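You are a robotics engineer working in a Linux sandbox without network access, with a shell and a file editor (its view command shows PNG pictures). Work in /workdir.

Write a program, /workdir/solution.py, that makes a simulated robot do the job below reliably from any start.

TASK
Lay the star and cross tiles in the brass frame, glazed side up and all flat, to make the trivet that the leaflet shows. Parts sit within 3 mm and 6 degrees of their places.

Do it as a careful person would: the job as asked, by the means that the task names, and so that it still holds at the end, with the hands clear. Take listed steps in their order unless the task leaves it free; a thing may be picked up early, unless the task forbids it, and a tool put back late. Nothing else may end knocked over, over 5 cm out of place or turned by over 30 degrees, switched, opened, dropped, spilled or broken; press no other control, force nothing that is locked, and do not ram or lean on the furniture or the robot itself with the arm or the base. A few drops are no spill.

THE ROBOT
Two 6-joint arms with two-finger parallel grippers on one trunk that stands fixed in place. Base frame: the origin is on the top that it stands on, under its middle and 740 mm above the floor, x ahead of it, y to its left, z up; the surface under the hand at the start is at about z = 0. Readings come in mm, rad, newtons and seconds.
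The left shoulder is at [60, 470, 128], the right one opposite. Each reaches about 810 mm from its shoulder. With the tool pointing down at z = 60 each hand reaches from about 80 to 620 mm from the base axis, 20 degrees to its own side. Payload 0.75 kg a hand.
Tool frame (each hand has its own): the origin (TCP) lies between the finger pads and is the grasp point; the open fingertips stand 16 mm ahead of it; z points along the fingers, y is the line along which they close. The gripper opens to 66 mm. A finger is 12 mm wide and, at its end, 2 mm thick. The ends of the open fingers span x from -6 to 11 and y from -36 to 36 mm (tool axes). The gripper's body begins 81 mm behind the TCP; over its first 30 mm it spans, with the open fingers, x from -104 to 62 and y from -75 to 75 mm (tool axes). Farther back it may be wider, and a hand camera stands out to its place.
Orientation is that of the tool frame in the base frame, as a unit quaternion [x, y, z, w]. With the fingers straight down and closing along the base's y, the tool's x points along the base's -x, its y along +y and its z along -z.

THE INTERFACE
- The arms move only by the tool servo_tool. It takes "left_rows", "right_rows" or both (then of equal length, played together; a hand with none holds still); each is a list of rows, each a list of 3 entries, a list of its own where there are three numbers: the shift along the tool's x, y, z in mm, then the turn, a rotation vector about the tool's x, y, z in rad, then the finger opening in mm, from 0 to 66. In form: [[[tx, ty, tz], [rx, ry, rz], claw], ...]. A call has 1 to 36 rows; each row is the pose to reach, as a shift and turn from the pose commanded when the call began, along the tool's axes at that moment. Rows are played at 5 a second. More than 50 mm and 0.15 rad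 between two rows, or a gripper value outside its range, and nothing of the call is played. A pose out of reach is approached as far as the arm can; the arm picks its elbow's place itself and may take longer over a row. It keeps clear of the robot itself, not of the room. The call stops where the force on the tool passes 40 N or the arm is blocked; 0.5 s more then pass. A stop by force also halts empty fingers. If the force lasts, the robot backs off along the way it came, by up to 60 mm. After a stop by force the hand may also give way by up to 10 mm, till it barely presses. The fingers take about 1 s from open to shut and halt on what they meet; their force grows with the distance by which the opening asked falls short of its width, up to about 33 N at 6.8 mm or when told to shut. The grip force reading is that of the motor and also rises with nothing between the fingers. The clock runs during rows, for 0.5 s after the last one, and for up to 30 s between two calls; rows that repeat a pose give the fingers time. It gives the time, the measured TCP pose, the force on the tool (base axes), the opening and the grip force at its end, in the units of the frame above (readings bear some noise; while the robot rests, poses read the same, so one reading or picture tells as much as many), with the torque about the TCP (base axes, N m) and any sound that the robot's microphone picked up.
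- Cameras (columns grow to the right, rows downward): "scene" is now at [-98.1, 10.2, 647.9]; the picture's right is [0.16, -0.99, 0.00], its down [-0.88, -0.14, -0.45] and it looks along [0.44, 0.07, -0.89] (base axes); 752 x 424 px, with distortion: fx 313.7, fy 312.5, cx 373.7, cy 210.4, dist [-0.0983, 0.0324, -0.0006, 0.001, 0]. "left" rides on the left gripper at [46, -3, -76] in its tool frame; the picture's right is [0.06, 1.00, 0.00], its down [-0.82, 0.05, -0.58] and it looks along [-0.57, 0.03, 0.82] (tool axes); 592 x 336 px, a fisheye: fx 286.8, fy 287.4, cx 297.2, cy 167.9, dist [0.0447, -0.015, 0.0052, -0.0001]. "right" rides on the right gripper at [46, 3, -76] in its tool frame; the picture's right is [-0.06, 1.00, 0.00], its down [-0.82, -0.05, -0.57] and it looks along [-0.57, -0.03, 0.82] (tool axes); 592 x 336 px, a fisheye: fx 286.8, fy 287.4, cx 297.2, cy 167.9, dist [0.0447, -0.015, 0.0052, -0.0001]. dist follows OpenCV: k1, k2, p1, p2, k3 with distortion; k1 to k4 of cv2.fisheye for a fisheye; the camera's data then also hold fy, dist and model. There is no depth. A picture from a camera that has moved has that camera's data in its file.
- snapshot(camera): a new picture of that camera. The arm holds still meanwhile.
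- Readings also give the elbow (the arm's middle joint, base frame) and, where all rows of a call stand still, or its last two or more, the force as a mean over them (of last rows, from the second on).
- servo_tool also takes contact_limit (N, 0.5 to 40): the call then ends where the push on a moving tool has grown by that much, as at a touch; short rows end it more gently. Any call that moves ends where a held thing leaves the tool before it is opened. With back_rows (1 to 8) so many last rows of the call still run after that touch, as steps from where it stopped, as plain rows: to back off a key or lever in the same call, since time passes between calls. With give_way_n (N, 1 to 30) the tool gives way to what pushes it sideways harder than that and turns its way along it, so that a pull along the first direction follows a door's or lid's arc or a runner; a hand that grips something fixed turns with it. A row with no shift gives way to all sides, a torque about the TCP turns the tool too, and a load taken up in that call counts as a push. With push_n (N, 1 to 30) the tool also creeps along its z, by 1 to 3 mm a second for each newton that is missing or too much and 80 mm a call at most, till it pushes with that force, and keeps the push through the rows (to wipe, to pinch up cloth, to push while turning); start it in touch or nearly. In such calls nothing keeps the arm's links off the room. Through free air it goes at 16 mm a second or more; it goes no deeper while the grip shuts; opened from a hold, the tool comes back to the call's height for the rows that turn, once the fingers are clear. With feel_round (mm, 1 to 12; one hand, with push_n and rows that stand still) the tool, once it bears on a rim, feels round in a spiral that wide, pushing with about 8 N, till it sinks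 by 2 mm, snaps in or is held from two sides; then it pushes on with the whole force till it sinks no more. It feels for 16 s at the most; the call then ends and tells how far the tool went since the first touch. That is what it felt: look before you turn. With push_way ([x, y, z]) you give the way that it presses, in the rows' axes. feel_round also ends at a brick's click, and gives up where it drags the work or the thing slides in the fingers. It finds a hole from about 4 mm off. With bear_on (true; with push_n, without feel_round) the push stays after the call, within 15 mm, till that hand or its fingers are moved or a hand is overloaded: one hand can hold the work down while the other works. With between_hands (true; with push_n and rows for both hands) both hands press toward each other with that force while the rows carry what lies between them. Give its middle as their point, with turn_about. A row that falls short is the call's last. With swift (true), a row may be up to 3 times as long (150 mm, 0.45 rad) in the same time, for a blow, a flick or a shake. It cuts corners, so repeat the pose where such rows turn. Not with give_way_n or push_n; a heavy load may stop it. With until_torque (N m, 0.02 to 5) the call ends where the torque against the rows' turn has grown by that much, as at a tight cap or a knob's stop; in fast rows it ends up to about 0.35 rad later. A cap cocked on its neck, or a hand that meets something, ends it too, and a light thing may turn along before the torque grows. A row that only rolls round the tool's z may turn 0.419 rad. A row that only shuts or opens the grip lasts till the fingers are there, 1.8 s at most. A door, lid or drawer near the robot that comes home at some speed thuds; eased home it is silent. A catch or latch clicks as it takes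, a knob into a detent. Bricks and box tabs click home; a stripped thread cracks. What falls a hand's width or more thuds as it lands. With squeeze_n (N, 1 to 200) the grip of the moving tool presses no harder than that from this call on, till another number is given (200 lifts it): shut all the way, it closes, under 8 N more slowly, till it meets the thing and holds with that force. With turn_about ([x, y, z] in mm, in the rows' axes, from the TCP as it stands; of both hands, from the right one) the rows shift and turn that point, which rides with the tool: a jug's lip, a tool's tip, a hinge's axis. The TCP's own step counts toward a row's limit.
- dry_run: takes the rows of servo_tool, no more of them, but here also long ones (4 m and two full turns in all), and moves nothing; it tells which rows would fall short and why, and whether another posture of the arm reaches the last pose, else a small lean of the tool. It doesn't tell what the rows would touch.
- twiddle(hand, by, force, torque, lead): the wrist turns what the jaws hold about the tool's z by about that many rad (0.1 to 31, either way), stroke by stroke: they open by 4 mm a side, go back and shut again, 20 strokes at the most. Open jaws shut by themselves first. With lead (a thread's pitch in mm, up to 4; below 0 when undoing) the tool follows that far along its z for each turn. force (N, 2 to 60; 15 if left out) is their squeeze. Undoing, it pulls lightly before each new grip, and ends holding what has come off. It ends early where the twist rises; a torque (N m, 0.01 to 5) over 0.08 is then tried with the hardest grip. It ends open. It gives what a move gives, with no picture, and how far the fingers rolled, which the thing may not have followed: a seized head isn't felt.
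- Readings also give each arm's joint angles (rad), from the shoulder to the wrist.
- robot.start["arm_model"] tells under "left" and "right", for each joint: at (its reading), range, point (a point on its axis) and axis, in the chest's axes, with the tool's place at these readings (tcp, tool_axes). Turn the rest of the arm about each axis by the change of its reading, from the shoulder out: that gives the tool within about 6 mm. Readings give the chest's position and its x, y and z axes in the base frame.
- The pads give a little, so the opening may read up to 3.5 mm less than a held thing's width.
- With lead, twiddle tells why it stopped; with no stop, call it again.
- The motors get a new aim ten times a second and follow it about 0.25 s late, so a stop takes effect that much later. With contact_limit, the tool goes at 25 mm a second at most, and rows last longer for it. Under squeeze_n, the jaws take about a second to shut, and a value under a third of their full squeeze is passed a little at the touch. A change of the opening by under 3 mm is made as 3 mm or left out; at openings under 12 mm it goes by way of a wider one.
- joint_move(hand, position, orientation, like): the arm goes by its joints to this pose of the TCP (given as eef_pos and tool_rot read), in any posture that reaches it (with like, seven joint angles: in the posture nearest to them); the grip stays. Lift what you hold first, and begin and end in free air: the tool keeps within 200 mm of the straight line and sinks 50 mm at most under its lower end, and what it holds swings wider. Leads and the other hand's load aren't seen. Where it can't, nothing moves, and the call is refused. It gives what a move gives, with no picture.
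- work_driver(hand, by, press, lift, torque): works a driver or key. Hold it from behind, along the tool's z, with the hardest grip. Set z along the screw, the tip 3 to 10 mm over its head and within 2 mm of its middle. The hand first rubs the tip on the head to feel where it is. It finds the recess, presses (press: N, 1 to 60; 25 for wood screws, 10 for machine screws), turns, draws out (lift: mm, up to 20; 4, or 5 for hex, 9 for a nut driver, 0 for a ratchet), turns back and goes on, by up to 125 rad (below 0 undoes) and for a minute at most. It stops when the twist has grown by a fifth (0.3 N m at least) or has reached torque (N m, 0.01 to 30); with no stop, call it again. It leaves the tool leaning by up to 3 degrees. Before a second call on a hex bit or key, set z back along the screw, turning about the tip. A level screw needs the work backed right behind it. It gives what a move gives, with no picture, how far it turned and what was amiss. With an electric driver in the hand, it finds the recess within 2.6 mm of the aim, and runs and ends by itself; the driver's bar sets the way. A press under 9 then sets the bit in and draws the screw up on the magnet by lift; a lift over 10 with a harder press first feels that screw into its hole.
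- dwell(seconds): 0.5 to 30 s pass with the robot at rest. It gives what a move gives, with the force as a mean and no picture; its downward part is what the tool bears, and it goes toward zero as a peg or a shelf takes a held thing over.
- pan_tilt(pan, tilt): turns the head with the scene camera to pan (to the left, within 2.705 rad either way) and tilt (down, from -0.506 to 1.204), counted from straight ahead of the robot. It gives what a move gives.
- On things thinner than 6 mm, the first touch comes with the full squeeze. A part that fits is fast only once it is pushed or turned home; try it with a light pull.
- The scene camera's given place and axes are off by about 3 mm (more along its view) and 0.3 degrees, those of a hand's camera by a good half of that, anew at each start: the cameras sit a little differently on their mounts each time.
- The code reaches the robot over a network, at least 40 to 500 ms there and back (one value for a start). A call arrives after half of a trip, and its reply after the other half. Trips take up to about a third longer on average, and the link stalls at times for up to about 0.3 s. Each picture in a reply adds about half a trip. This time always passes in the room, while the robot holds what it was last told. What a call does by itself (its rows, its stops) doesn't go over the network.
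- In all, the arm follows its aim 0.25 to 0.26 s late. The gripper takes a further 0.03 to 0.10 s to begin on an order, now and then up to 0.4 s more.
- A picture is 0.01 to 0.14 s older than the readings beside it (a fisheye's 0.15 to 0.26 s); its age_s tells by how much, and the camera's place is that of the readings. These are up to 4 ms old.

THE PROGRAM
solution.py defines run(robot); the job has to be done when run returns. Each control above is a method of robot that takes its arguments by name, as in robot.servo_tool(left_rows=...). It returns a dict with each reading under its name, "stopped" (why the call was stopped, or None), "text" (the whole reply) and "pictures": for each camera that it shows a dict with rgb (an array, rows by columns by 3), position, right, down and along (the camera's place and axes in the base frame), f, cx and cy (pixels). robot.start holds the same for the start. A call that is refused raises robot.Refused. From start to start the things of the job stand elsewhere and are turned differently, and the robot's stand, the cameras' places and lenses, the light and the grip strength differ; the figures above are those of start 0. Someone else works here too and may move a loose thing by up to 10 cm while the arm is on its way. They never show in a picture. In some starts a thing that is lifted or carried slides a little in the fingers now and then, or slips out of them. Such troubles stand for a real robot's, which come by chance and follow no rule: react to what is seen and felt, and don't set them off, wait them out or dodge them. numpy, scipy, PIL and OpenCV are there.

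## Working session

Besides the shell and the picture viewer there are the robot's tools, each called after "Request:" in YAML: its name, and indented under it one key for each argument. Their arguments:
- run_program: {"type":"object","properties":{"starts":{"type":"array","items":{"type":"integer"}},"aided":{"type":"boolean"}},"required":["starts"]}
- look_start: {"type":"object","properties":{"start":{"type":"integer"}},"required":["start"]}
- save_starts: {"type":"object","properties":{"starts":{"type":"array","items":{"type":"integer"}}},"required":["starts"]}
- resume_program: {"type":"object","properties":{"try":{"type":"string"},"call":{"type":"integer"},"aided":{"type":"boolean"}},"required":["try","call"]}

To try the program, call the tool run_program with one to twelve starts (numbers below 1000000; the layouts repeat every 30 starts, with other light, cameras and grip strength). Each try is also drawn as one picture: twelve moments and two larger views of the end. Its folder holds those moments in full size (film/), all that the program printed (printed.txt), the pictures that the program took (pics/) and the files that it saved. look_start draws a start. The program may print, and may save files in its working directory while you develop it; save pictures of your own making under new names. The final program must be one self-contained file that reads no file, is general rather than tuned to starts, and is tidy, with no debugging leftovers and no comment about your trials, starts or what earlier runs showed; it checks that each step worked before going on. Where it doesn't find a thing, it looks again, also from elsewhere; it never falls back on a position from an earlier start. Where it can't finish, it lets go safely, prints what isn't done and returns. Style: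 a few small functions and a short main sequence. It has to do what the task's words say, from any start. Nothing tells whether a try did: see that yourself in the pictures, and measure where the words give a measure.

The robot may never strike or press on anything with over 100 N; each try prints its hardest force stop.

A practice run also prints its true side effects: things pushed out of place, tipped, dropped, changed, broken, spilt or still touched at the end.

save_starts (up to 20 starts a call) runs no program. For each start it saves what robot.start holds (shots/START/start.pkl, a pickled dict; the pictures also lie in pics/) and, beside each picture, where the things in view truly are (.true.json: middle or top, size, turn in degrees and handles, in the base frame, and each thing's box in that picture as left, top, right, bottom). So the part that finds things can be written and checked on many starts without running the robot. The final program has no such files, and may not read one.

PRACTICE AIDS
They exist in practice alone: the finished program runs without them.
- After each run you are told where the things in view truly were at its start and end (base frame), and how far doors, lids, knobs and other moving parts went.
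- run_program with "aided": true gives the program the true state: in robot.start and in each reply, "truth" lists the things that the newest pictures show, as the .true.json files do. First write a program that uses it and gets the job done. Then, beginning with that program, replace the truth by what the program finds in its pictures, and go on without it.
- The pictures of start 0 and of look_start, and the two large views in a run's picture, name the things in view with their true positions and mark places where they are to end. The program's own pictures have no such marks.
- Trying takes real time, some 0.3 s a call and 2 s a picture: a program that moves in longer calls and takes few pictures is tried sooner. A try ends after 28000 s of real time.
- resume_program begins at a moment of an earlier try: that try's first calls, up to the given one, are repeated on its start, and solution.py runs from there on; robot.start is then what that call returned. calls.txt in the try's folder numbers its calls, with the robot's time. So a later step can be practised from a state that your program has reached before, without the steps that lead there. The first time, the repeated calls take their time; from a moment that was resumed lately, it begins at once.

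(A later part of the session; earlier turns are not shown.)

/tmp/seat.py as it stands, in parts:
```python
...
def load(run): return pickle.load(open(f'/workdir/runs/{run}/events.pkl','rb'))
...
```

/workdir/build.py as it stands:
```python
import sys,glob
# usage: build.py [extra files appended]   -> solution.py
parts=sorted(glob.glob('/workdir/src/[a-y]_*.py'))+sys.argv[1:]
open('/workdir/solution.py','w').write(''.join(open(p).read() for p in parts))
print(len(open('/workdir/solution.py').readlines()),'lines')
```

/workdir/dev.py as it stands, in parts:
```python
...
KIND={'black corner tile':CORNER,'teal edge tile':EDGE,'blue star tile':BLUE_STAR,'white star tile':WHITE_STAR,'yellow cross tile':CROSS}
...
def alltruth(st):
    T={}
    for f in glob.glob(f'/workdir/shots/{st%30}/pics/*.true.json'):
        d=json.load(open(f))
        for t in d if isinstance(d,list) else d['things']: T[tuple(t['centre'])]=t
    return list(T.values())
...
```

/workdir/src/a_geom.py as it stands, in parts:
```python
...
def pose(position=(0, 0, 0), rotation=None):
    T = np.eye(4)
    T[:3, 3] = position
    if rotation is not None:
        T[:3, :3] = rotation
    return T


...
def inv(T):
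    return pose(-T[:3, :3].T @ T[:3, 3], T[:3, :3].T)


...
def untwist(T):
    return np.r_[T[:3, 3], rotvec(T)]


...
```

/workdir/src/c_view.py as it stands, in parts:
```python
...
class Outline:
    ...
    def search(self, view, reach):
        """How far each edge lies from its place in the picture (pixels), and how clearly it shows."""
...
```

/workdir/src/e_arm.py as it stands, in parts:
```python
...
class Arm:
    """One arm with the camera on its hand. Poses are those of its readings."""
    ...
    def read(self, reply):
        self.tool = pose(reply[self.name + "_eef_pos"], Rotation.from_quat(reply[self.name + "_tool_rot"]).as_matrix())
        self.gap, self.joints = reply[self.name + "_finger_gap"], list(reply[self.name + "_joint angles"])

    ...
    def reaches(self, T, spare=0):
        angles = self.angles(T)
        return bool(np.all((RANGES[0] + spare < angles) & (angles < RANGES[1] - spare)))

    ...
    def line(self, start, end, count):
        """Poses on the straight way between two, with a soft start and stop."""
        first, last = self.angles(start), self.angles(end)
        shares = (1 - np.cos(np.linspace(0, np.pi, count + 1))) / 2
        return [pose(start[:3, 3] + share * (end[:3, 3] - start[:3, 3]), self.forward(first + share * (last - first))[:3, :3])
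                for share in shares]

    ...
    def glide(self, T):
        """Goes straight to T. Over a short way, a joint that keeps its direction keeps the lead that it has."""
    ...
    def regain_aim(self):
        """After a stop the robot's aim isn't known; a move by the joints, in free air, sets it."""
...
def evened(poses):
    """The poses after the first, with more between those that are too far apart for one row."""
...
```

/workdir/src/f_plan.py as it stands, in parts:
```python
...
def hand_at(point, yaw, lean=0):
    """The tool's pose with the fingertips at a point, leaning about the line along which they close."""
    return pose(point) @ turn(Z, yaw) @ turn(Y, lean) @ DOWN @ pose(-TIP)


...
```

```bash
cd /workdir; cat src/g_job.py; cat dev.py
```

```text
# ---------------------------------------------------------------- getting about and looking

def miss(tool, goal):
    """How far the hand is beside a goal (mm, with its turn counted in), and how far above it."""
    off = tip(tool) - tip(goal)
    return max(np.linalg.norm(off[:2]), angle(inv(goal) @ tool) / 2), off[2]


def as_read(goal, tool, ground):
    """A goal that the hand's camera shows, with the way there corrected by the lean that level ground seems to have."""
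    way = tip(goal) - tip(tool)
    return pose(apply(levelling(ground), way) - way) @ goal if tilt(ground) < 8 else goal


class Eyes(Scene):
    """Brings the cameras where they are needed, and keeps the scene up to date."""

    def __init__(self, robot):
        super().__init__()
        self.robot, self.arms = robot, [Arm(robot, "left"), Arm(robot, "right")]
        self.places = []
        self.hints, self.blanks = [], []        # spots where a tile should be, and odd ones that had none
        self.unchecked = []                     # filled places that want a look

    def move(self, arm, tool):
        if tip(arm.tool)[2] < CRUISE - 15:
            arm.glide(cruising(backed(arm.tool, 15)))
        arm.regain_aim()
        for stop in self.route(arm, tool) if self.table else [tool]:
            arm.glide(stop)

    def park(self, arms):
        for arm in arms:
            if distance(arm.tool, arm.home) > 30:
                self.move(arm, arm.home)

    def travel(self, arm, tool):
        """Brings a hand to a pose over the work, with the other one out of the way."""
        self.park(other for other in self.arms if other is not arm)
        self.move(arm, tool)

    def overview(self, pan=0.0):
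        self.robot.pan_tilt(pan=pan, tilt=1.0)
        return Table(View(self.robot.snapshot(camera="scene")["pictures"]["scene"]))

    def survey(self):
        """Looks at the table from the head, and forgets the tiles that aren't where they were."""
        self.park(self.arms)
        table = next((table for table in map(self.overview, (0.0, 0.2, -0.2)) if table.frame is not None), None)
        if table is None:
            raise Setback("the frame isn't to be seen")
        frame = table.frame
        if self.frame is None:
            self.places = pattern(frame, table.leaflet)
        else:
            frame = frame @ turn(Z, 90 * round((heading(self.frame) - heading(frame)) / 90))
            if distance(frame, self.frame) > 5 or angle(inv(frame) @ self.frame) > 3:
                for arm in self.arms:
                    arm.frame = None
        self.table, self.frame = table, frame
        self.loose = [piece for piece in self.loose if table.explain(piece.slices()[0], 14) > 0.15]
        table.explain(apply(frame, np.c_[square(80), np.zeros(4)]), 8)
        for spot in self.blanks:
            table.explain(dot(*spot[:2], 6), 8)

    def identify(self, spot):
        """The tile at a spot that isn't known yet, seen from more sides unless it clearly lies glaze up."""
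        views, arms, piece, share = [], self.arms, None, 0
        for around, slant in ((0, 0), (110, 15), (-110, 15)):
            arm, tool = self.viewpoint(arms, spot, 70, around, slant)
            if arm is not None:
                self.travel(arm, tool)
                views, arms = views + [arm.look()], [arm]
                piece, share = recognise(views, spot, known=self.loose + self.in_frame(self.frame_for(arm)))
                if share > 0.6 and tilt(piece.pose) < 40:
                    break
        return piece if share > 0.52 else None

    def missing(self):
        wanted = collections.Counter(place.kind for place in self.places if place not in self.laid)
        return wanted - collections.Counter(piece.kind for piece in self.loose)

    def find_tiles(self):
        """Looks from near by at one odd spot after another till every tile is known."""
        while self.missing():
            spot = self.hints.pop() if self.hints else self.table.next_spot()
            if spot is None or len(self.blanks) > 9:
                self.blanks = []
                self.hints = [apply(self.frame, (x, y, 12) * np.ones(3)) for x in (-44, 0, 44) for y in (-44, 0, 44)]
                raise Setback("not found: " + ", ".join(kind.name for kind in self.missing().elements()))
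            piece = self.identify(spot)
            if piece is not None:
                self.loose.append(piece)
                self.table.explain(piece.slices()[0], 14)
            elif not self.hints:
                self.blanks.append(spot)
                self.survey()
        self.hints = []

    def see_frame(self, arm, view, span):
        frame = self.frame_for(arm)
        tiles = self.in_frame(frame) + ([Piece(arm.held.kind, arm.tool @ arm.held.pose)] if arm.held else [])
        arm.frame, share = relocate(covered(view, [cut for piece in tiles for cut in piece.slices()]), FRAME, frame,
                                    24 if arm.frame is None else span)
        if share < 0.48:
            arm.frame = None
            raise Setback("the frame isn't where it was")

    def see_piece(self, arm, piece, span):
        T, share = relocate(arm.look(), piece.kind, piece.pose, span)
        if share < 0.45:
            self.loose.remove(piece)
            raise Setback(f"a {piece.kind.name} tile isn't where it was")
        piece.pose = T

    def see_held(self, arm, view):
        held = arm.held
        T, share = relocate(view, held.kind, arm.tool @ held.pose, 3, (2, 2, 2, 0.05, 0.05, 0.05))
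        if share < 0.55:
            piece, better = recognise([view], apply(arm.tool, held.middle()), [held.kind], 16)
            if better > share:
                T, share = min(alike(piece), key=lambda at: angle(inv(at) @ T)), better
        if share < 0.4:
            raise Setback(f"the {held.kind.name} tile has slipped")
        held.pose = inv(arm.tool) @ T

    def see_laid(self, arm, view, place):
        """Measures a laid tile in the frame, and tells whether it is there."""
        piece = self.laid[place]
        T, share = relocate(view, piece.kind.face, arm.frame @ piece.pose, 5)
        T = inv(arm.frame) @ T
        if tilt(T) < 4 and T[2, 3] < THICK / 2 + 2.5:
            eye = apply(inv(arm.frame), view.place[:3, 3])
            way = T[:3, 3] + THICK / 2 * Z - eye
            T = pose(eye + way * (THICK - eye[2]) / way[2] - THICK / 2 * Z) @ turn(Z, heading(T))
        if share > 0.5:
            piece.pose = T
        return share > 0.5

    def inspect(self, arm, span, must=None):
        """Measures the unchecked tiles that the hand's camera sees well; one that must be there is else given up."""
        view = arm.look()
        self.see_frame(arm, view, span)
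        for place in list(self.unchecked):
            outline = Outline(view, place.kind.face, arm.frame @ place.pose)
            clear = len(outline.edges) > 0.6 * len(place.kind.face.edges) and \
                distance(view.place, arm.frame @ place.pose) < 190
            if (clear or place is must) and self.see_laid(arm, view, place):
                self.unchecked.remove(place)
            elif place is must:
                self.unchecked.remove(place)
                self.hints.append(apply(arm.frame, self.laid.pop(place).middle()))

    def look_at_frame(self, arms, point, must=None):
        arm, tool = self.viewpoint(arms, apply(self.frame, point), 60 if must else 110)
        if arm is None:
            raise Setback("the frame is out of reach")
        self.travel(arm, tool)
        self.inspect(arm, 13, must)


# ---------------------------------------------------------------- handling tiles

class Job(Eyes):
    def __init__(self, robot):
        super().__init__(robot)
        self.nudges = collections.Counter()

    def lower(self, arm, sight, leeway):
        """Comes straight down on a goal from a height that is clear, and again from above while the hand is off.

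        sight(span) looks, and gives the goal and that height."""
        goal, clear = sight(13)
        for attempt in range(9):
            for height in (clear + 14, clear):
                arm.glide(above(goal, height))
                goal, clear = sight(5)
            beside, over = miss(arm.tool, goal)
            if beside < leeway + attempt / 8:
                arm.glide(above(arm.tool, -over))
                goal, clear = sight(3)
                beside, over = miss(arm.tool, goal)
                if beside < leeway + 0.4 + attempt / 8 and abs(over) < 1.3 + attempt / 8:
                    return
        raise Setback("the hand doesn't come to rest where it should")

    def take(self, grip):
        arm, piece = grip.arm, grip.piece

        def sight(span):
            self.see_piece(arm, piece, span)
            goal = piece.pose @ grip.tool
            top = apply(piece.pose, piece.kind.corners)[:, 2].max()
            return as_read(goal, arm.tool, piece.pose), top + 6 - tip(goal)[2]

        self.travel(arm, cruising(backed(piece.pose @ grip.tool, 25)))
        arm.grip(grip.opening)
        self.lower(arm, sight, 2)
        self.loose.remove(piece)
        self.hints.append(piece.middle())
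        arm.grip(0)
        if not -4 < arm.gap - grip.width < 2.5:
            arm.grip(grip.opening)
            raise Setback(f"the fingers didn't close on the {piece.kind.name} tile as they should")
        arm.held = Piece(piece.kind, inv(arm.tool) @ piece.pose)
        self.hints.pop()
        arm.glide(cruising(arm.tool))
        self.see_held(arm, arm.look())

    def release_height(self, arm, seated, opening):
        """How far over its seat a tile is when the fingers are as low as they can go with room to open."""
        points = np.vstack([finger_points(gap) for gap in np.linspace(arm.gap, opening, 3)])
        return next(height for height in np.arange(0.5, 99, 0.5)
                    if self.finger_room(apply(above(seated, height), points), arm.frame) > 1)

    def lay(self, grip, place):
        arm, seat = grip.arm, self.aim_for(place) @ self.placing(grip, place)[1]

        def sight(span):
            view = arm.look()
            self.see_held(arm, view)
            self.see_frame(arm, view, span)
            seated = arm.frame @ seat @ inv(arm.held.pose)
            height = self.release_height(arm, seated, grip.opening)
            if height > 11.5:
                raise Setback(f"there is no room to lay the {place.kind.name} tile")
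            goal = seated @ pose(height * arm.held.pose[:3, 2])
            return as_read(goal, arm.tool, arm.frame), max(11, THICK + 3 - height)

        self.travel(arm, cruising(arm.frame @ seat @ inv(arm.held.pose)))
        self.unchecked = self.neighbours(place)
        self.lower(arm, sight, 1.1)
        arm.held, self.laid[place] = None, Piece(place.kind, seat)
        self.unchecked.append(place)
        arm.grip(grip.opening)
        arm.glide(above(arm.tool, 35))
        arm.grip(OPEN)
        self.inspect(arm, 5)

    def set_down(self, arm, tool):
        """Rests the held tile on the table, lets go, and pushes it over if it stands between the fingers."""
        self.travel(arm, cruising(above(tool, 50)))
        self.see_held(arm, arm.look())
        tool = above(tool, -apply(tool @ arm.held.pose, arm.held.kind.corners)[:, 2].min())
        arm.glide(above(tool, 14))
        arm.glide(above(tool, -8))
        arm.play(arm.line(arm.aim, above(arm.tool, -3), 4)[1:])
        piece, upright = Piece(arm.held.kind, arm.tool @ arm.held.pose), abs(arm.held.pose[1, 2]) > 0.7
        arm.held = None
        self.hints.append(piece.middle() * (1, 1, 0) + 10 * Z)
        arm.grip(OPEN if upright else min(OPEN, arm.gap + 16))
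        if upright:
            self.topple(arm, piece)
        arm.glide(backed(arm.tool, 25))
        arm.grip(OPEN)

    def topple(self, arm, piece):
        """Pushes a standing tile over onto its back, with a finger that rises as the glazed face does."""
        T, share = relocate(arm.look(), piece.kind, piece.pose, 5)
        T = T if share > 0.45 else piece.pose
        front, heights = unit(T[:3, 2] * (1, 1, 0)), apply(T, piece.kind.corners)[:, 2]
        inner = inset(piece.kind.outline, 4)
        spot = max(apply(T, np.c_[inner, np.full(len(inner), THICK / 2)]), key=lambda point: point[2])
        spot[2] = min(spot[2], heights.min() + 0.72 * np.ptp(heights))
        start = pose(spot + (4 - OPEN / 2) * front - tip(arm.tool)) @ arm.tool
        arm.glide(start)
        arm.glide(pose(8 * Z - 30 * front) @ start)
        self.hints[-1] -= 15 * front

    def rehandle(self, piece, place=None):
        """Takes a tile to bare cloth, to get it glaze up or into reach; where it is hemmed in, a neighbour instead."""
        self.survey()
        if piece not in self.loose:
            return
        placers = self.placers(self.arms, piece, place) if place else ()
        for other in sorted(self.loose, key=lambda other: distance(other.pose, piece.pose))[:3]:
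            grips = sorted(self.grips(self.arms, other), key=lambda grip: grip.cost + stance(in_hand(grip))[0])[:3]
            cost, tool, grip = min([(np.inf, None, None)] + [
                (*self.free_spot(grip.arm, in_hand(grip), other.middle(), self.table, placers if other is piece else ()), grip)
                for grip in grips], key=first)
            if cost < np.inf:
                self.take(grip)
                return self.set_down(grip.arm, tool)
        raise Setback(f"a {piece.kind.name} tile can't be taken")

    def nudge(self, place):
        """Slides a laid tile home with the shut fingertips resting on its face."""
        piece = self.laid[place]
        spot = np.array([-4.8, -4.8, THICK / 2] if piece.kind is CORNER else [0, 0, THICK / 2])
        arm, tool = self.viewpoint(self.arms, apply(self.frame @ piece.pose, spot), 60)
        if arm is None:
            raise Setback("the frame is out of reach")

        def sight(span):
            view = arm.look()
            self.see_frame(arm, view, span)
            self.see_laid(arm, view, place)
            goal = pose(apply(arm.frame @ piece.pose, spot) + 2 * Z - tip(tool)) @ tool
            return as_read(goal, arm.tool, arm.frame), 11

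        self.travel(arm, tool)
        arm.grip(0)
        self.unchecked = self.neighbours(place) + [place]
        self.lower(arm, sight, 2)
        arm.push(-4 * Z)
        for _ in range(8):
            sight(3)
            way = (place.pose[:3, 3] - piece.pose[:3, 3]) * (1, 1, 0)
            if np.linalg.norm(way) < 1.2 and tilt(piece.pose) < 1:
                break
            arm.push(1.2 * arm.frame[:3, :3] @ unit(way))
        arm.push(12 * Z)
        arm.glide(above(arm.tool, 35))
        arm.grip(OPEN)
        self.inspect(arm, 5)

    def astray(self):
        """The filled places whose tiles don't lie flat and well within the tolerance."""
        return [place for place in self.laid
                if np.linalg.norm(self.offset(place)[:3, 3]) > 2.4 or angle(self.offset(place)) > 3.9]

    def mend(self, place):
        self.nudges[place] += 1
        if self.nudges[place] > 3:
            raise Setback(f"a {place.kind.name} tile doesn't sit well")
        self.nudge(place)

    def lay_next(self):
        empty = [place for place in self.places if place not in self.laid]
        place, piece, grip = self.choose(self.arms, [place for place in empty if place.kind is empty[0].kind])
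        if grip is None:
            self.rehandle(piece, place)
        elif grip.arm.frame is None:
            self.look_at_frame([grip.arm], 0 * Z)
        else:
            self.take(grip)
            self.lay(grip, place)

    def step(self):
        """Does what is most pressing, and tells whether there was anything."""
        askew = [piece for piece in self.loose if tilt(piece.pose) > 50]
        if self.unchecked:
            self.look_at_frame(self.arms, self.laid[self.unchecked[0]].middle(), self.unchecked[0])
        elif self.missing():
            self.find_tiles()
        elif self.astray():
            self.mend(self.astray()[0])
        elif askew:
            self.rehandle(askew[0])
        elif len(self.laid) < len(self.places):
            self.lay_next()
        else:
            return False
        return True

    def free_hands(self):
        """Sets down what a hand still holds, or notes where it was lost."""
        for arm in self.arms:
            if arm.held:
                arm.grip(0)
                if arm.gap < 4:
                    self.hints.append(tip(arm.tool) * (1, 1, 0) + 13 * Z)
                    arm.held, self.unchecked = None, list(self.laid)
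                else:
                    self.move(arm, cruising(arm.tool))
                    tool = self.free_spot(arm, arm.held, tip(arm.tool), self.overview())[1]
                    if tool is None:
                        raise Setback("there is no room to set a tile down")
                    self.set_down(arm, tool)
            self.move(arm, cruising(arm.tool))
            arm.grip(OPEN)

    def undone(self):
        left = [f"a {place.kind.name} tile isn't laid" for place in self.places if place not in self.laid]
        left += [f"a {place.kind.name} tile doesn't sit well" for place in self.astray()]
        left += [f"a {place.kind.name} tile isn't checked" for place in self.unchecked]
        return left if self.places else ["the frame wasn't found"]


def run(robot):
    job = Job(robot)
    for _ in range(12):
        try:
            job.free_hands()
            job.survey()
            while job.step():
                pass
            break
        except (Setback, robot.Refused) as setback:
            print("Starting over from a new look:", setback)
    try:
        job.free_hands()
        job.park(job.arms)
    except (Setback, robot.Refused) as setback:
        print("The hands may not be clear:", setback)
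    print("Not done: " + "; ".join(job.undone()) if job.undone() else "The trivet is laid.")
import pickle,sys,glob,os,time
for f in sorted(glob.glob('/workdir/src/[a-y]_*.py')): exec(compile(open(f).read(),f,'exec'))
np.set_printoptions(precision=2,suppress=True,linewidth=200)
def rd(h,r): return pose(r[h+'_eef_pos'],Rotation.from_quat(r[h+'_tool_rot']).as_matrix())
def campose(p):
    return pose(p['position'],Rotation.from_matrix(np.array([p['right'],p['down'],p['along']]).T).as_matrix())
def snaps(path):
    D=pickle.load(open(path,'rb'));S=[];last={}
    for e in D['log']:
        if e['kind']!='snap': last[e['hand']]=e; continue
        p=list(e['r']['pictures'].values())[0]; h=e['hand']
        if h!='scene': S.append(dict(h=h,pic=p,r=last[h]['r'],cmd=last[h]['cmd'],gap=last[h]['r'][h+'_finger_gap'],tile=e.get('tile')))
    return S,D['truth']
def overlay(view,items,centre=None,half=110,z=3,clear=False):
    im=np.clip(view.rgb[:,:,::-1],0,255).astype(np.uint8).copy()
    if clear: im[view.clear==0]=im[view.clear==0]//2+np.array([60,0,60],np.uint8)
    if centre is None: x0=y0=0; sub=im
    else:
        x0,y0=int(centre[0])-half,int(centre[1])-half
        sub=cv2.copyMakeBorder(im,600,600,600,600,cv2.BORDER_CONSTANT)[y0+600:y0+600+2*half,x0+600:x0+600+2*half]
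    sub=cv2.resize(sub,None,fx=z,fy=z,interpolation=cv2.INTER_CUBIC)
    for sh,T in items:
        o=Outline(view,sh,T)
        if len(o.edges)<1: continue
        off,cl=o.search(view,2)
        for p,f,c in zip(o.pixels,off,cl):
            u=((p-(x0,y0)+.5)*z-.5)*16
            cv2.circle(sub,(int(u[0]),int(u[1])),12,(0,255,0) if c>.3 and abs(f)<.8 else (0,0,255),-1,cv2.LINE_AA,4)
    return sub
def grid(ims,cols,out):
    h=max(i.shape[0] for i in ims); w=max(i.shape[1] for i in ims); rows=(len(ims)+cols-1)//cols
    M=np.zeros((rows*h,cols*w,3),np.uint8)
    for k,i in enumerate(ims): M[k//cols*h:k//cols*h+i.shape[0],k%cols*w:k%cols*w+i.shape[1]]=i
    cv2.imwrite(out,M)
def label(im,s,y=14): cv2.putText(im,s,(3,y),0,0.45,(0,0,0),3); cv2.putText(im,s,(3,y),0,0.45,(255,255,255),1); return im
KIND={'black corner tile':CORNER,'teal edge tile':EDGE,'blue star tile':BLUE_STAR,'white star tile':WHITE_STAR,'yellow cross tile':CROSS}
def truepose(t):
    sh=KIND[t['name']]; mid=(sh.outline.max(0)+sh.outline.min(0))/2
    return pose(t['centre'])@turn(Z,t['yaw'])@shift(-mid[0],-mid[1])
MOUNT0={'left':twist([46.44,-2.85,-76.19,-.48988,-.46076,1.45911]),'right':twist([46.55,2.84,-76.15,-.46799,-.49781,1.57491])}
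def rays(view,px):
    u=cv2.fisheye.undistortPoints(np.array(px,float).reshape(-1,1,2),np.array([[view.focal[0],0,view.centre[0]],[0,view.focal[1],view.centre[1]],[0,0,1]]),np.array(view.dist)).reshape(-1,2)
    return unit(np.c_[u,np.ones(len(u))])@view.place[:3,:3].T
def mount_of(st,h,pic=None):
    pic=pic or pickle.load(open(f'/workdir/shots/{st}/start.pkl','rb'))['pictures'][h]
    return inv(fit(View(pic,MOUNT0[h]),Fingers(66),np.eye(4),(16,12,8,5,3,2,2),slack=(2,2,2,.002,.002,.002)))@MOUNT0[h]
def views(path,st):
    S,truth=snaps(path);M={h:mount_of(st,h) for h in('left','right')}
    for s in S:
        tool=campose(s['pic'])@inv(MOUNT0[s['h']]);v=View(s['pic'],tool@M[s['h']])
        v=covered(v,[apply(tool,p) for p in Fingers(s['gap']).hulls],3);s['v']=v;s['tool']=tool
    return S,truth
import json
def alltruth(st):
    T={}
    for f in glob.glob(f'/workdir/shots/{st%30}/pics/*.true.json'):
        d=json.load(open(f))
        for t in d if isinstance(d,list) else d['things']: T[tuple(t['centre'])]=t
    return list(T.values())
def events(run): return pickle.load(open(f'/workdir/runs/{run}/events.pkl','rb'))
SHAPES={**{k.name:k for k in TILES},**{k.name+' face':k.face for k in TILES},'frame':FRAME}
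def picture(run,n):
    f=sorted(glob.glob(f'/workdir/runs/{run}/pics/*.png'),key=lambda p:int(os.path.basename(p).split('_')[0]))
    f=[p for p in f if not os.path.basename(p).startswith('000')][n-1]
    d=json.load(open(f[:-4]+'.json')); d['rgb']=cv2.imread(f)[:,:,::-1]; return d
def eview(run,e):
    v=View(picture(run,e['n']),e['place']); v.clear=np.unpackbits(e['clear']).reshape(v.clear.shape); return v
def show(run,e,T=None,half=70,z=3):
    v=eview(run,e); T=e['T'] if T is None else T; sh=SHAPES[e['shape']]
    im=overlay(v,[(sh,T)],None if sh is FRAME else v.project(T[:3,3]),half,1 if sh is FRAME else z,True)
    return label(im,'p%d %s %.2f'%(e['n'],e['shape'],support(v,sh,T)[0]))
import re
def handview(run,n,M={}):
    p=picture(run,n); f=sorted(glob.glob(f'/workdir/runs/{run}/pics/*.png'),key=lambda p:int(os.path.basename(p).split('_')[0]))
    h=[x for x in f if not os.path.basename(x).startswith('000')][n-1].split('_')[-1][:-4]
    if (run,h) not in M:
        d=json.load(open(f'/workdir/runs/{run}/pics/000_{h}.json')); d['rgb']=cv2.imread(f'/workdir/runs/{run}/pics/000_{h}.png')[:,:,::-1]; M[run,h]=mount_of(0,h,d)
    tool=campose(p)@inv(MOUNT0[h])
    return covered(View(p,tool@M[run,h]),[apply(tool,q) for q in Fingers(66).hulls],3)
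def episodes(run):
    out=[]
    for l in open(f'/workdir/runs/{run}/trace.txt'):
        m=re.match(r'\s*(\d+) c\d+ p(\d+)\s+recog (\d) \[([^\]]*)\] (.*) share (\S+)',l)
        if m:
            if m[3]=='1': out.append(dict(run=run,spot=np.array(m[4].split(),float),n=[],res=[],t=int(m[1])))
            out[-1]['n'].append(int(m[2])); out[-1]['res'].append((m[5],float(m[6])))
    return out
```

```bash
cd /workdir; ls runs/012_start26 | head; ls runs/012_start26/pics | wc -l; head -c 1500 runs/012_start26/calls.txt; echo; grep -n -i -E "short|reach" runs/012_start26/calls.txt | head -5; grep -n -E "glide" runs/012_start26/trace.txt | awk '{print}' | sed -n 1,5p; du -sh runs; df -h /workdir | tail -1
```

```text
calls.txt
events.pkl
film
film.png
pics
printed.txt
solution.py
trace.txt
102
1 0.9 s joint_move
2 2.8 s servo_tool
3 4.0 s servo_tool
4 4.9 s joint_move
5 6.8 s servo_tool
6 8.0 s servo_tool
7 12.9 s servo_tool
8 18.7 s servo_tool
9 19.9 s pan_tilt
10 20.2 s snapshot
11 27.7 s servo_tool
12 27.9 s snapshot
13 33.2 s servo_tool
14 33.4 s snapshot
15 41.3 s servo_tool
16 41.6 s snapshot
17 51.1 s servo_tool
18 57.0 s servo_tool
19 57.2 s snapshot
20 67.1 s servo_tool
21 68.3 s pan_tilt
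22 68.5 s snapshot
23 75.5 s servo_tool
24 75.7 s snapshot
25 81.4 s servo_tool
26 86.6 s servo_tool
27 86.8 s snapshot
28 91.4 s servo_tool
29 91.6 s snapshot
30 97.6 s servo_tool
31 97.8 s snapshot
32 104.5 s servo_tool
33 110.5 s servo_tool
34 110.8 s snapshot
35 117.3 s servo_tool
36 122.7 s servo_tool
37 123.0 s snapshot
38 128.9 s servo_tool
39 134.1 s servo_tool
40 134.3 s snapshot
41 140.1 s servo_tool
42 145.3 s servo_tool
43 145.5 s snapshot
44 150.7 s servo_tool
45 150.9 s snapshot
46 156.9 s servo_tool
47 162.5 s servo_tool
48 162.8 s snapshot
49 167.8 s servo_tool
50 168.0 s snapshot
51 175.0 s servo_tool
52 175.2 s snapshot
53 184.6 s servo_tool
54 189.1 s servo_tool
55 189.4 s snapshot
56 198.5 s servo_tool
57 199.7 s pan_tilt
58 200.0 s snapshot
59 207.7 s servo_tool
60 207.9 s snapshot
61 214.0 s servo_tool
62 214.2 s snapshot
63 222.1 s servo_tool
64 222.3 s snapshot
65 231.7 s servo_tool
66 237.8 s servo_tool
67 238.1 s snapshot
68 248.0 s servo_tool
69 249.2 s pan_tilt
70 249.4 s snapshot
71 256.3 s servo_tool
72 256.5 s snapshot
73 264.3 s servo_tool

1:   3 c2 p0   glide l 1 to [336.  243.5 227.4] err [-0.4  0.6  0.3] [0. 0. 0.] F [ 3.6 -3.2  1.9]
3:   7 c5 p0   glide r 3 to [ 328.2 -117.2  198.4] err [0.8 1.2 4.4] [ 0.7 -0.5 -0. ] F [-0.4 -0.5 -1.3]
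5:  13 c7 p0   glide l 234 to [296.6 470.  274. ] err [-1.7 -0.5 -0.6] [ 0.1  0.3 -0.2] F [ 1.8 -0.6  0.5]
6:  19 c8 p0   glide r 362 to [ 296.6 -470.   274. ] err [-2.4  1.4 -3.6] [0.5 0.8 0. ] F [ 1.9  0.7 -2.1]
8:  28 c11 p1   glide r 286 to [ 317.4 -255.8   83. ] err [-2.6 -4.6 -2.8] [-0.5  0.3 -0. ] F [-1.7 -1.7  0.1]
1.4G	runs
/dev/vda        252G  3.3G   78G   5% /
```

```bash
cd /workdir; ls exp; grep -l -i "short" runs/*/printed.txt | head; grep -h -i -E "short" runs/00*/printed.txt | cut -c1-400 | head -10
```

```text
first.py
motion.py
runup.py
stairs.py
trace.py
runs/005_start0/printed.txt
{'stopped': None, 'text': 'left hand would fall short: row 2 (row 2: the arm is stretched; short by 170.0 mm and 0.0 rad; no clear posture reaches the last pose from here)', 'left hand would fall short': 'row 2 (row 2: the arm is stretched; short by 170.0 mm and 0.0 rad; no clear posture reaches the last pose from here)', 'truth': [{'name': 'brass trivet frame', 'centre': [215.0, -23.0, 10.0], 'si
```

```bash
cd /workdir; cut -c1-700 runs/005_start0/printed.txt | head -30; python3 - <<'E'
import re,glob,numpy as np
for run in sorted(glob.glob('runs/012_*')):
    E=[]
    for l in open(run+'/trace.txt'):
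        m=re.search(r'glide (\w) (\d+) to \[([^\]]*)\] err \[([^\]]*)\] \[([^\]]*)\]',l)
        if m: E.append((np.linalg.norm(np.array(m[4].split(),float)),np.linalg.norm(np.array(m[5].split(),float)),l))
    a=np.array([e[:2] for e in E]); print(run,len(E),np.percentile(a,[50,90,99,100],axis=0).T.round(1).tolist())
    for e in E:
        if e[0]>14 or e[1]>3: print('    ',e[2].strip()[:170])
E
```

```text
3.13.15 (main, Aug  5 2026, 12:25:43) [GCC 15.3.0] 2
['Refused', 'start']
JM left [300, 330, 220] [0. 1. 0. 0.] 2.24 2.2 [300.8, 328.9, 215.1] [0.002, 1.0, 0.005, -0.008] [1.8, -1.6, 1.0]
JM right [330, -330, 220] [0. 1. 0. 0.] 1.53 3.7 [331.0, -328.7, 214.2] [-0.001, 1.0, -0.003, -0.009] [2.2, 2.3, 0.8]
SNAP scene 1.27 ['scene'] taken
JM left [400, 60, 150] [ 0.171  0.97  -0.03   0.171] 1.78 7.7 [396.0, 63.1, 141.1] [0.173, 0.972, -0.024, 0.159] [-2.2, 4.2, -0.5]
SNAP left 1.34 ['left'] taken
JM left [400, 0, 130] [0.    0.966 0.    0.259] 1.2 9.8 [396.1, 0.9, 120.0] [0.004, 0.969, 0.008, 0.249] [-3.4, 5.4, -1.2]
SNAP left 1.06 ['left'] taken
JM left [300, 100, 150] [0. 1. 0. 0.] 1.29 12.0 [301.3, 98.9, 136.4] [-0.002, 1.0, 0.013, -0.003] [1.6, -4.0, 0.2]
JM left [215, -23, 120] [0. 1. 0. 0.] 1.4 13.5 [211.8, -20.0, 111.4] [0.003, 1.0, 0.011, -0.003] [-1.6, 6.5, -1.3]
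JM left [215, -23, 60] [0. 1. 0. 0.] 0.99 14.7 [213.2, -22.1, 57.9] [0.002, 1.0, 0.006, -0.002] [0.3, -0.5, 1.7]
SNAP left 1.09 ['left'] taken
JM left [233, 120, 120] [0. 1. 0. 0.] 1.38 17.0 [232.3, 119.7, 110.0] [-0.001, 1.0, 0.014, -0.007] [2.1, -4.0, 0.0]
JM left [233, 120, 45] [0. 1. 0. 0.] 1.11 18.4 [231.7, 120.1, 44.6] [-0.001, 1.0, 0.004, -0.003] [1.2, -0.3, 1.9]
SNAP left 0.88 ['left'] taken
JM left [313, 192, 120] [0. 1. 0. 0.] 0.97 20.3 [309.8, 194.7, 106.1] [-0.002, 1.0, 0.014, -0.013] [-1.3, -1.1, -2.6]
JM left [313, 192, 45] [0. 1. 0. 0.] 0.79 21.7 [311.6, 192.0, 44.2] [-0.001, 1.0, 0.003, -0.003] [1.1, -1.2, 0.9]
SNAP left 0.97 ['left'] taken
JM left [348, 289, 120] [0. 1. 0. 0.] 1.03 23.6 [348.5, 287.6, 112.1] [-0.002, 1.0, 0.005, -0.008] [4.7, -1.9, 0.6]
JM left [348, 289, 45] [0. 1. 0. 0.] 0.83 25.0 [347.0, 288.6, 45.0] [-0.001, 1.0, 0.002, -0.003] [0.4, -0.2, 1.4]
SNAP left 0.91 ['left'] taken
JM left [284, 281, 120] [0. 1. 0. 0.] 0.96 27.0 [285.0, 280.6, 114.4] [-0.001, 1.0, 0.005, -0.006] [1.4, -1.7, 0.3]
JM left [284, 281, 45] [0. 1. 0. 0.] 0.84 28.4 [283.4, 281.2, 45.5] [0.0, 1.0, 0.003, -0.004] [-0.3, -0.4, 1.5]
SNAP left 1.11 ['left'] taken
1.2225496768951416 time_s: 30.8
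left_eef_pos: [279.7, 284.5, 75.2]
left_tool_rot: [-0.001, 1.0, 0.008, -0.01]
left_ft_force: [0.7, 0.3, -2.4]
left_mean force: [0.25, -0.02, -2.4]
runs/012_start1 234 [[1.2, 3.9, 5.7, 7.4], [0.2, 0.5, 0.9, 1.0]]
runs/012_start22 833 [[2.8, 5.4, 7.0, 9.7], [0.5, 0.9, 1.1, 1.5]]
runs/012_start23 206 [[1.2, 3.2, 5.6, 5.9], [0.2, 0.5, 0.9, 1.1]]
runs/012_start26 58 [[2.6, 6.2, 226.2, 307.5], [0.6, 0.9, 29.4, 29.6]]
     447 c119 p44   glide l 78 to [ 29.  345.4  79.1] err [-16.7  -3.3   9.4] [  4.8   5.3 -28.1] F [-1.  -1.5  1.7]
     462 c122 p45   glide l 63 to [ 73.9 342.3  79.1] err [-24.3 -19.7   2.5] [  5.7   5.6 -28.1] F [-0.8  1.7 -0.3]
     477 c125 p46   glide l 348 to [296.6 470.  274. ] err [  21.5 -163.1  -10.2] [  4.7   4.4 -28.3] F [-2.4  1.3 -1.7]
     487 c128 p47   glide l 390 to [619.6 477.7  80.2] err [ -25.  -303.5  -42.8] [  4.3   4.4 -29. ] F [0.5 0.  2.8]
runs/012_start3 459 [[1.4, 3.0, 5.3, 6.4], [0.3, 0.6, 0.9, 1.2]]
runs/012_start4 538 [[1.6, 5.1, 8.0, 12.7], [0.4, 0.7, 1.1, 1.5]]
```

```bash
cd /workdir; export OMP_NUM_THREADS=1 OPENBLAS_NUM_THREADS=1; ls -la /tmp/ep.pkl; cp /tmp/ep.pkl /workdir/exp/ep.pkl; python3 - <<'E'
exec(open('dev.py').read())
EP=pickle.load(open('/tmp/ep.pkl','rb'))
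print(EP[0])
import collections
print(collections.Counter((e['run'],len(e['n']),e['true'] is not None) for e in EP))
# distances of tiles from shoulders in all layouts
for st in range(30):
    T=[t for t in alltruth(st) if t['name'] in KIND]
    d=[min(np.hypot(t['centre'][0]-60,abs(t['centre'][1])-470),999) for t in T]
    print(st,len(T),'min %.0f max %.0f'%(min(d),max(d)),end=' | ')
E
```

```text
-rw-r--r-- 1 agent agent 58351 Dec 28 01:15 /tmp/ep.pkl
{'run': '011_start23', 'spot': array([ 356., -182.,   13.]), 'n': [2, 3, 4], 'res': [('None', 0.0), ('None', 0.0), ('None', 0.0)], 't': 24, 'true': {'name': 'blue star tile', 'centre': [351.0, -180.0, 16.0], 'size': [65.0, 65.0, 14.0], 'yaw': -113.0, 'tilt': 0, 'foot_top_z': [9.0, 23.0], 'box': [28, 39, 82, 102]}, 'd': np.float64(5.385164807134504)}
Counter({('012_start22', 3, True): 25, ('011_start23', 3, True): 21, ('012_start4', 1, True): 16, ('012_start3', 1, True): 15, ('012_start23', 1, True): 13, ('012_start1', 1, True): 13, ('012_start26', 1, True): 13, ('011_start23', 1, True): 12, ('012_start4', 3, True): 12, ('012_start22', 1, True): 12, ('012_start26', 3, True): 7, ('012_start1', 3, True): 2, ('012_start3', 3, True): 1})
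0 13 min 195 max 474 | 1 13 min 177 max 404 | 2 13 min 171 max 447 | 3 13 min 183 max 441 | 4 13 min 186 max 472 | 5 13 min 162 max 507 | 6 13 min 161 max 449 | 7 13 min 217 max 441 | 8 13 min 160 max 461 | 9 13 min 166 max 413 | 10 13 min 203 max 498 | 11 13 min 201 max 497 | 12 13 min 386 max 710 | 13 13 min 167 max 438 | 14 13 min 208 max 486 | 15 13 min 182 max 447 | 16 13 min 159 max 456 | 17 13 min 210 max 485 | 18 13 min 215 max 460 | 19 13 min 141 max 472 | 20 13 min 161 max 410 | 21 13 min 220 max 462 | 22 13 min 165 max 503 | 23 13 min 171 max 472 | 24 13 min 197 max 494 | 25 13 min 175 max 489 | 26 13 min 188 max 527 | 27 13 min 378 max 662 | 28 13 min 197 max 527 | 29 13 min 192 max 470 | 
```

```bash
cd /workdir; cat > exp/selfclear.py <<'E'


import pickle
def run(robot):
    arms=[Arm(robot,"left"),Arm(robot,"right")]
    for a in arms:
        a.regain_aim(); a.glide(a.home)
    out=[]
    rng=np.random.default_rng(int(robot.start["left_eef_pos"][0]*10))
    for a in arms:
        s=1 if a.name=="left" else -1
        for k in range(420):
            if k<330:
                r=rng.uniform(90,230); az=np.radians(rng.uniform(-110,30))*s
                p=a.shoulder[:2]+r*np.array([np.cos(az),np.sin(az)])
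            else:
                p=np.array([rng.uniform(30,200),rng.uniform(-100,200)*s]); az=np.arctan2(*(p-a.shoulder[:2])[::-1])
            T=hand_at((*p,rng.choice([12,80])),np.degrees(az)+rng.uniform(-150,150),rng.choice([0,0,0,-20,20,-40]))
            if not a.reaches(T): continue
            mid=pose(np.r_[a.shoulder[:2]+300*np.array([np.cos(az),np.sin(az)]),120],T[:3,:3])
            poses=a.line(a.aim,mid,4)[1:]+a.line(mid,T,4)[1:]
            rows=[[untwist(inv(a.aim)@P)[:3].tolist(),untwist(inv(a.aim)@P)[3:].tolist(),66.0] for P in poses]
            try: rep=robot.dry_run(**{a.name+"_rows":rows}); txt=rep["text"]
            except robot.Refused as e: txt="REFUSED "+str(e)
            out.append((a.name,T,txt))
    pickle.dump(out,open("dry.pkl","wb"))
    # what a reply looks like when rows fall short
    a=arms[0]
    a.glide(hand_at((200,330,120),-60))
    goal=hand_at((29,345,80),-200)
    aims=a.line(a.tool,goal,25)
    steps=[untwist(inv(a.aim)@x) for x in evened([a.aim]+aims)][:36]
    rep=robot.servo_tool(left_rows=[[s[:3].tolist(),s[3:].tolist(),66.0] for s in steps])
    print(list(rep)); print(rep["text"])
E
python3 build.py exp/selfclear.py
```

```text
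1391 lines
```

Request:
run_program:
  starts: [26]

```text
start 26: the program ran to its end; ended at 207 s after 827 calls; force stops 0; side effects: none; picture: runs/013_start26/film.png
truly, at the start (base frame, mm): brass trivet frame middle [250.0, 46.0, 10.0], turned 90.0 degrees; black corner tile middle [193.0, 264.0, 16.0], turned -143.0 degrees; teal edge tile middle [357.0, 329.0, 16.0], turned 0.0 degrees; blue star tile middle [245.0, 437.0, 14.0], turned 160.0 degrees; black corner tile middle [409.0, -75.0, 1.0], turned -22.0 degrees; teal edge tile middle [240.0, -151.0, 16.0], turned -71.0 degrees; white star tile middle [211.0, 338.0, 16.0], turned 82.0 degrees; black corner tile middle [424.0, 259.0, 12.0], turned 22.0 degrees; teal edge tile middle [341.0, 252.0, 16.0], turned 103.0 degrees; blue star tile middle [325.0, -248.0, 16.0], turned 1.0 degrees; black corner tile middle [400.0, -232.0, 16.0], turned -71.0 degrees; teal edge tile middle [378.0, -318.0, 16.0], turned -154.0 degrees; white star tile middle [239.0, -385.0, 15.0], turned -118.0 degrees; yellow cross tile middle [175.0, 186.0, 13.0], turned 18.0 degrees; red felt board middle [299.0, -235.0, 5.0], turned -86.0 degrees; brown felt board middle [302.0, 289.0, 5.0], turned -90.0 degrees
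truly, at the end (base frame, mm): brass trivet frame middle [250.0, 46.0, 10.0], turned 90.0 degrees; black corner tile middle [193.0, 264.0, 16.0], turned -143.0 degrees; teal edge tile middle [357.0, 329.0, 16.0], turned 0.0 degrees; blue star tile middle [245.0, 437.0, 14.0], turned 160.0 degrees; black corner tile middle [409.0, -75.0, 1.0], turned -22.0 degrees; teal edge tile middle [240.0, -151.0, 16.0], turned -71.0 degrees; white star tile middle [211.0, 338.0, 16.0], turned 82.0 degrees; black corner tile middle [424.0, 259.0, 12.0], turned 22.0 degrees; teal edge tile middle [341.0, 252.0, 16.0], turned 103.0 degrees; blue star tile middle [325.0, -248.0, 16.0], turned 1.0 degrees; black corner tile middle [400.0, -232.0, 16.0], turned -71.0 degrees; teal edge tile middle [378.0, -318.0, 16.0], turned -154.0 degrees; white star tile middle [239.0, -385.0, 15.0], turned -118.0 degrees; yellow cross tile middle [175.0, 186.0, 13.0], turned 18.0 degrees; brown felt board middle [302.0, 289.0, 5.0], turned -90.0 degrees; red felt board middle [299.0, -235.0, 5.0], turned -86.0 degrees
['stopped', 'text', 'time_s', 'left_eef_pos', 'left_tool_rot', 'left_ft_force', 'left_wrist_torque', 'left_finger_gap', 'left_grasp_force', 'left_joint angles', 'left_elbow', 'left hand out of reach, approached as far as the arm can', 'right_eef_pos', 'right_tool_rot', 'right_ft_force', 'right_wrist_torque', 'right_finger_gap', 'right_grasp_force', 'right_joint angles', 'right_elbow', "left joints allow a turn about the tool's z of", 'chest position', 'chest axes', 'head pan, tilt', 'pictures']
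time_s: 206.5
left_eef_pos: [71.5, 342.5, 106.1]
left_tool_rot: [0.99, 0.14, -0.001, -0.002]
left_ft_force: [0.0, -1.9, 0.5]
left_wrist_torque: [0.07, -0.03, -0.02]
left_finger_gap: 65.9
left_grasp_force: 0.0
left_joint angles: [1.478, -0.745, 0.0, 2.595, 0.002, 1.293, -1.382]
left_elbow: [44.9, 629.0, 389.0]
left hand out of reach, approached as far as the arm can: row 25 (row 25: the arm would meet the robot's body; short by 4.0 mm and 0.052 rad)
right_eef_pos: [296.6, -471.2, 291.2]
right_tool_rot: [0.001, 1.0, 0.0, -0.001]
right_ft_force: [-0.3, 0.3, -0.2]
right_wrist_torque: [0.03, 0.01, -0.02]
right_finger_gap: 65.9
right_grasp_force: 0.1
right_joint angles: [-0.005, -0.382, 0.0, 1.744, 0.0, 1.782, -0.005]
right_elbow: [3.0, -470.2, 428.8]
left joints allow a turn about the tool's z of: [1.571, -4.363]
chest position: [0.1, 0.2, 128.2]
chest axes: [[1.0, 0.0, 0.0], [0.0, 1.0, 0.0], [0.0, 0.0, 1.0]]
head pan, tilt: [-0.058, 0.913]
```

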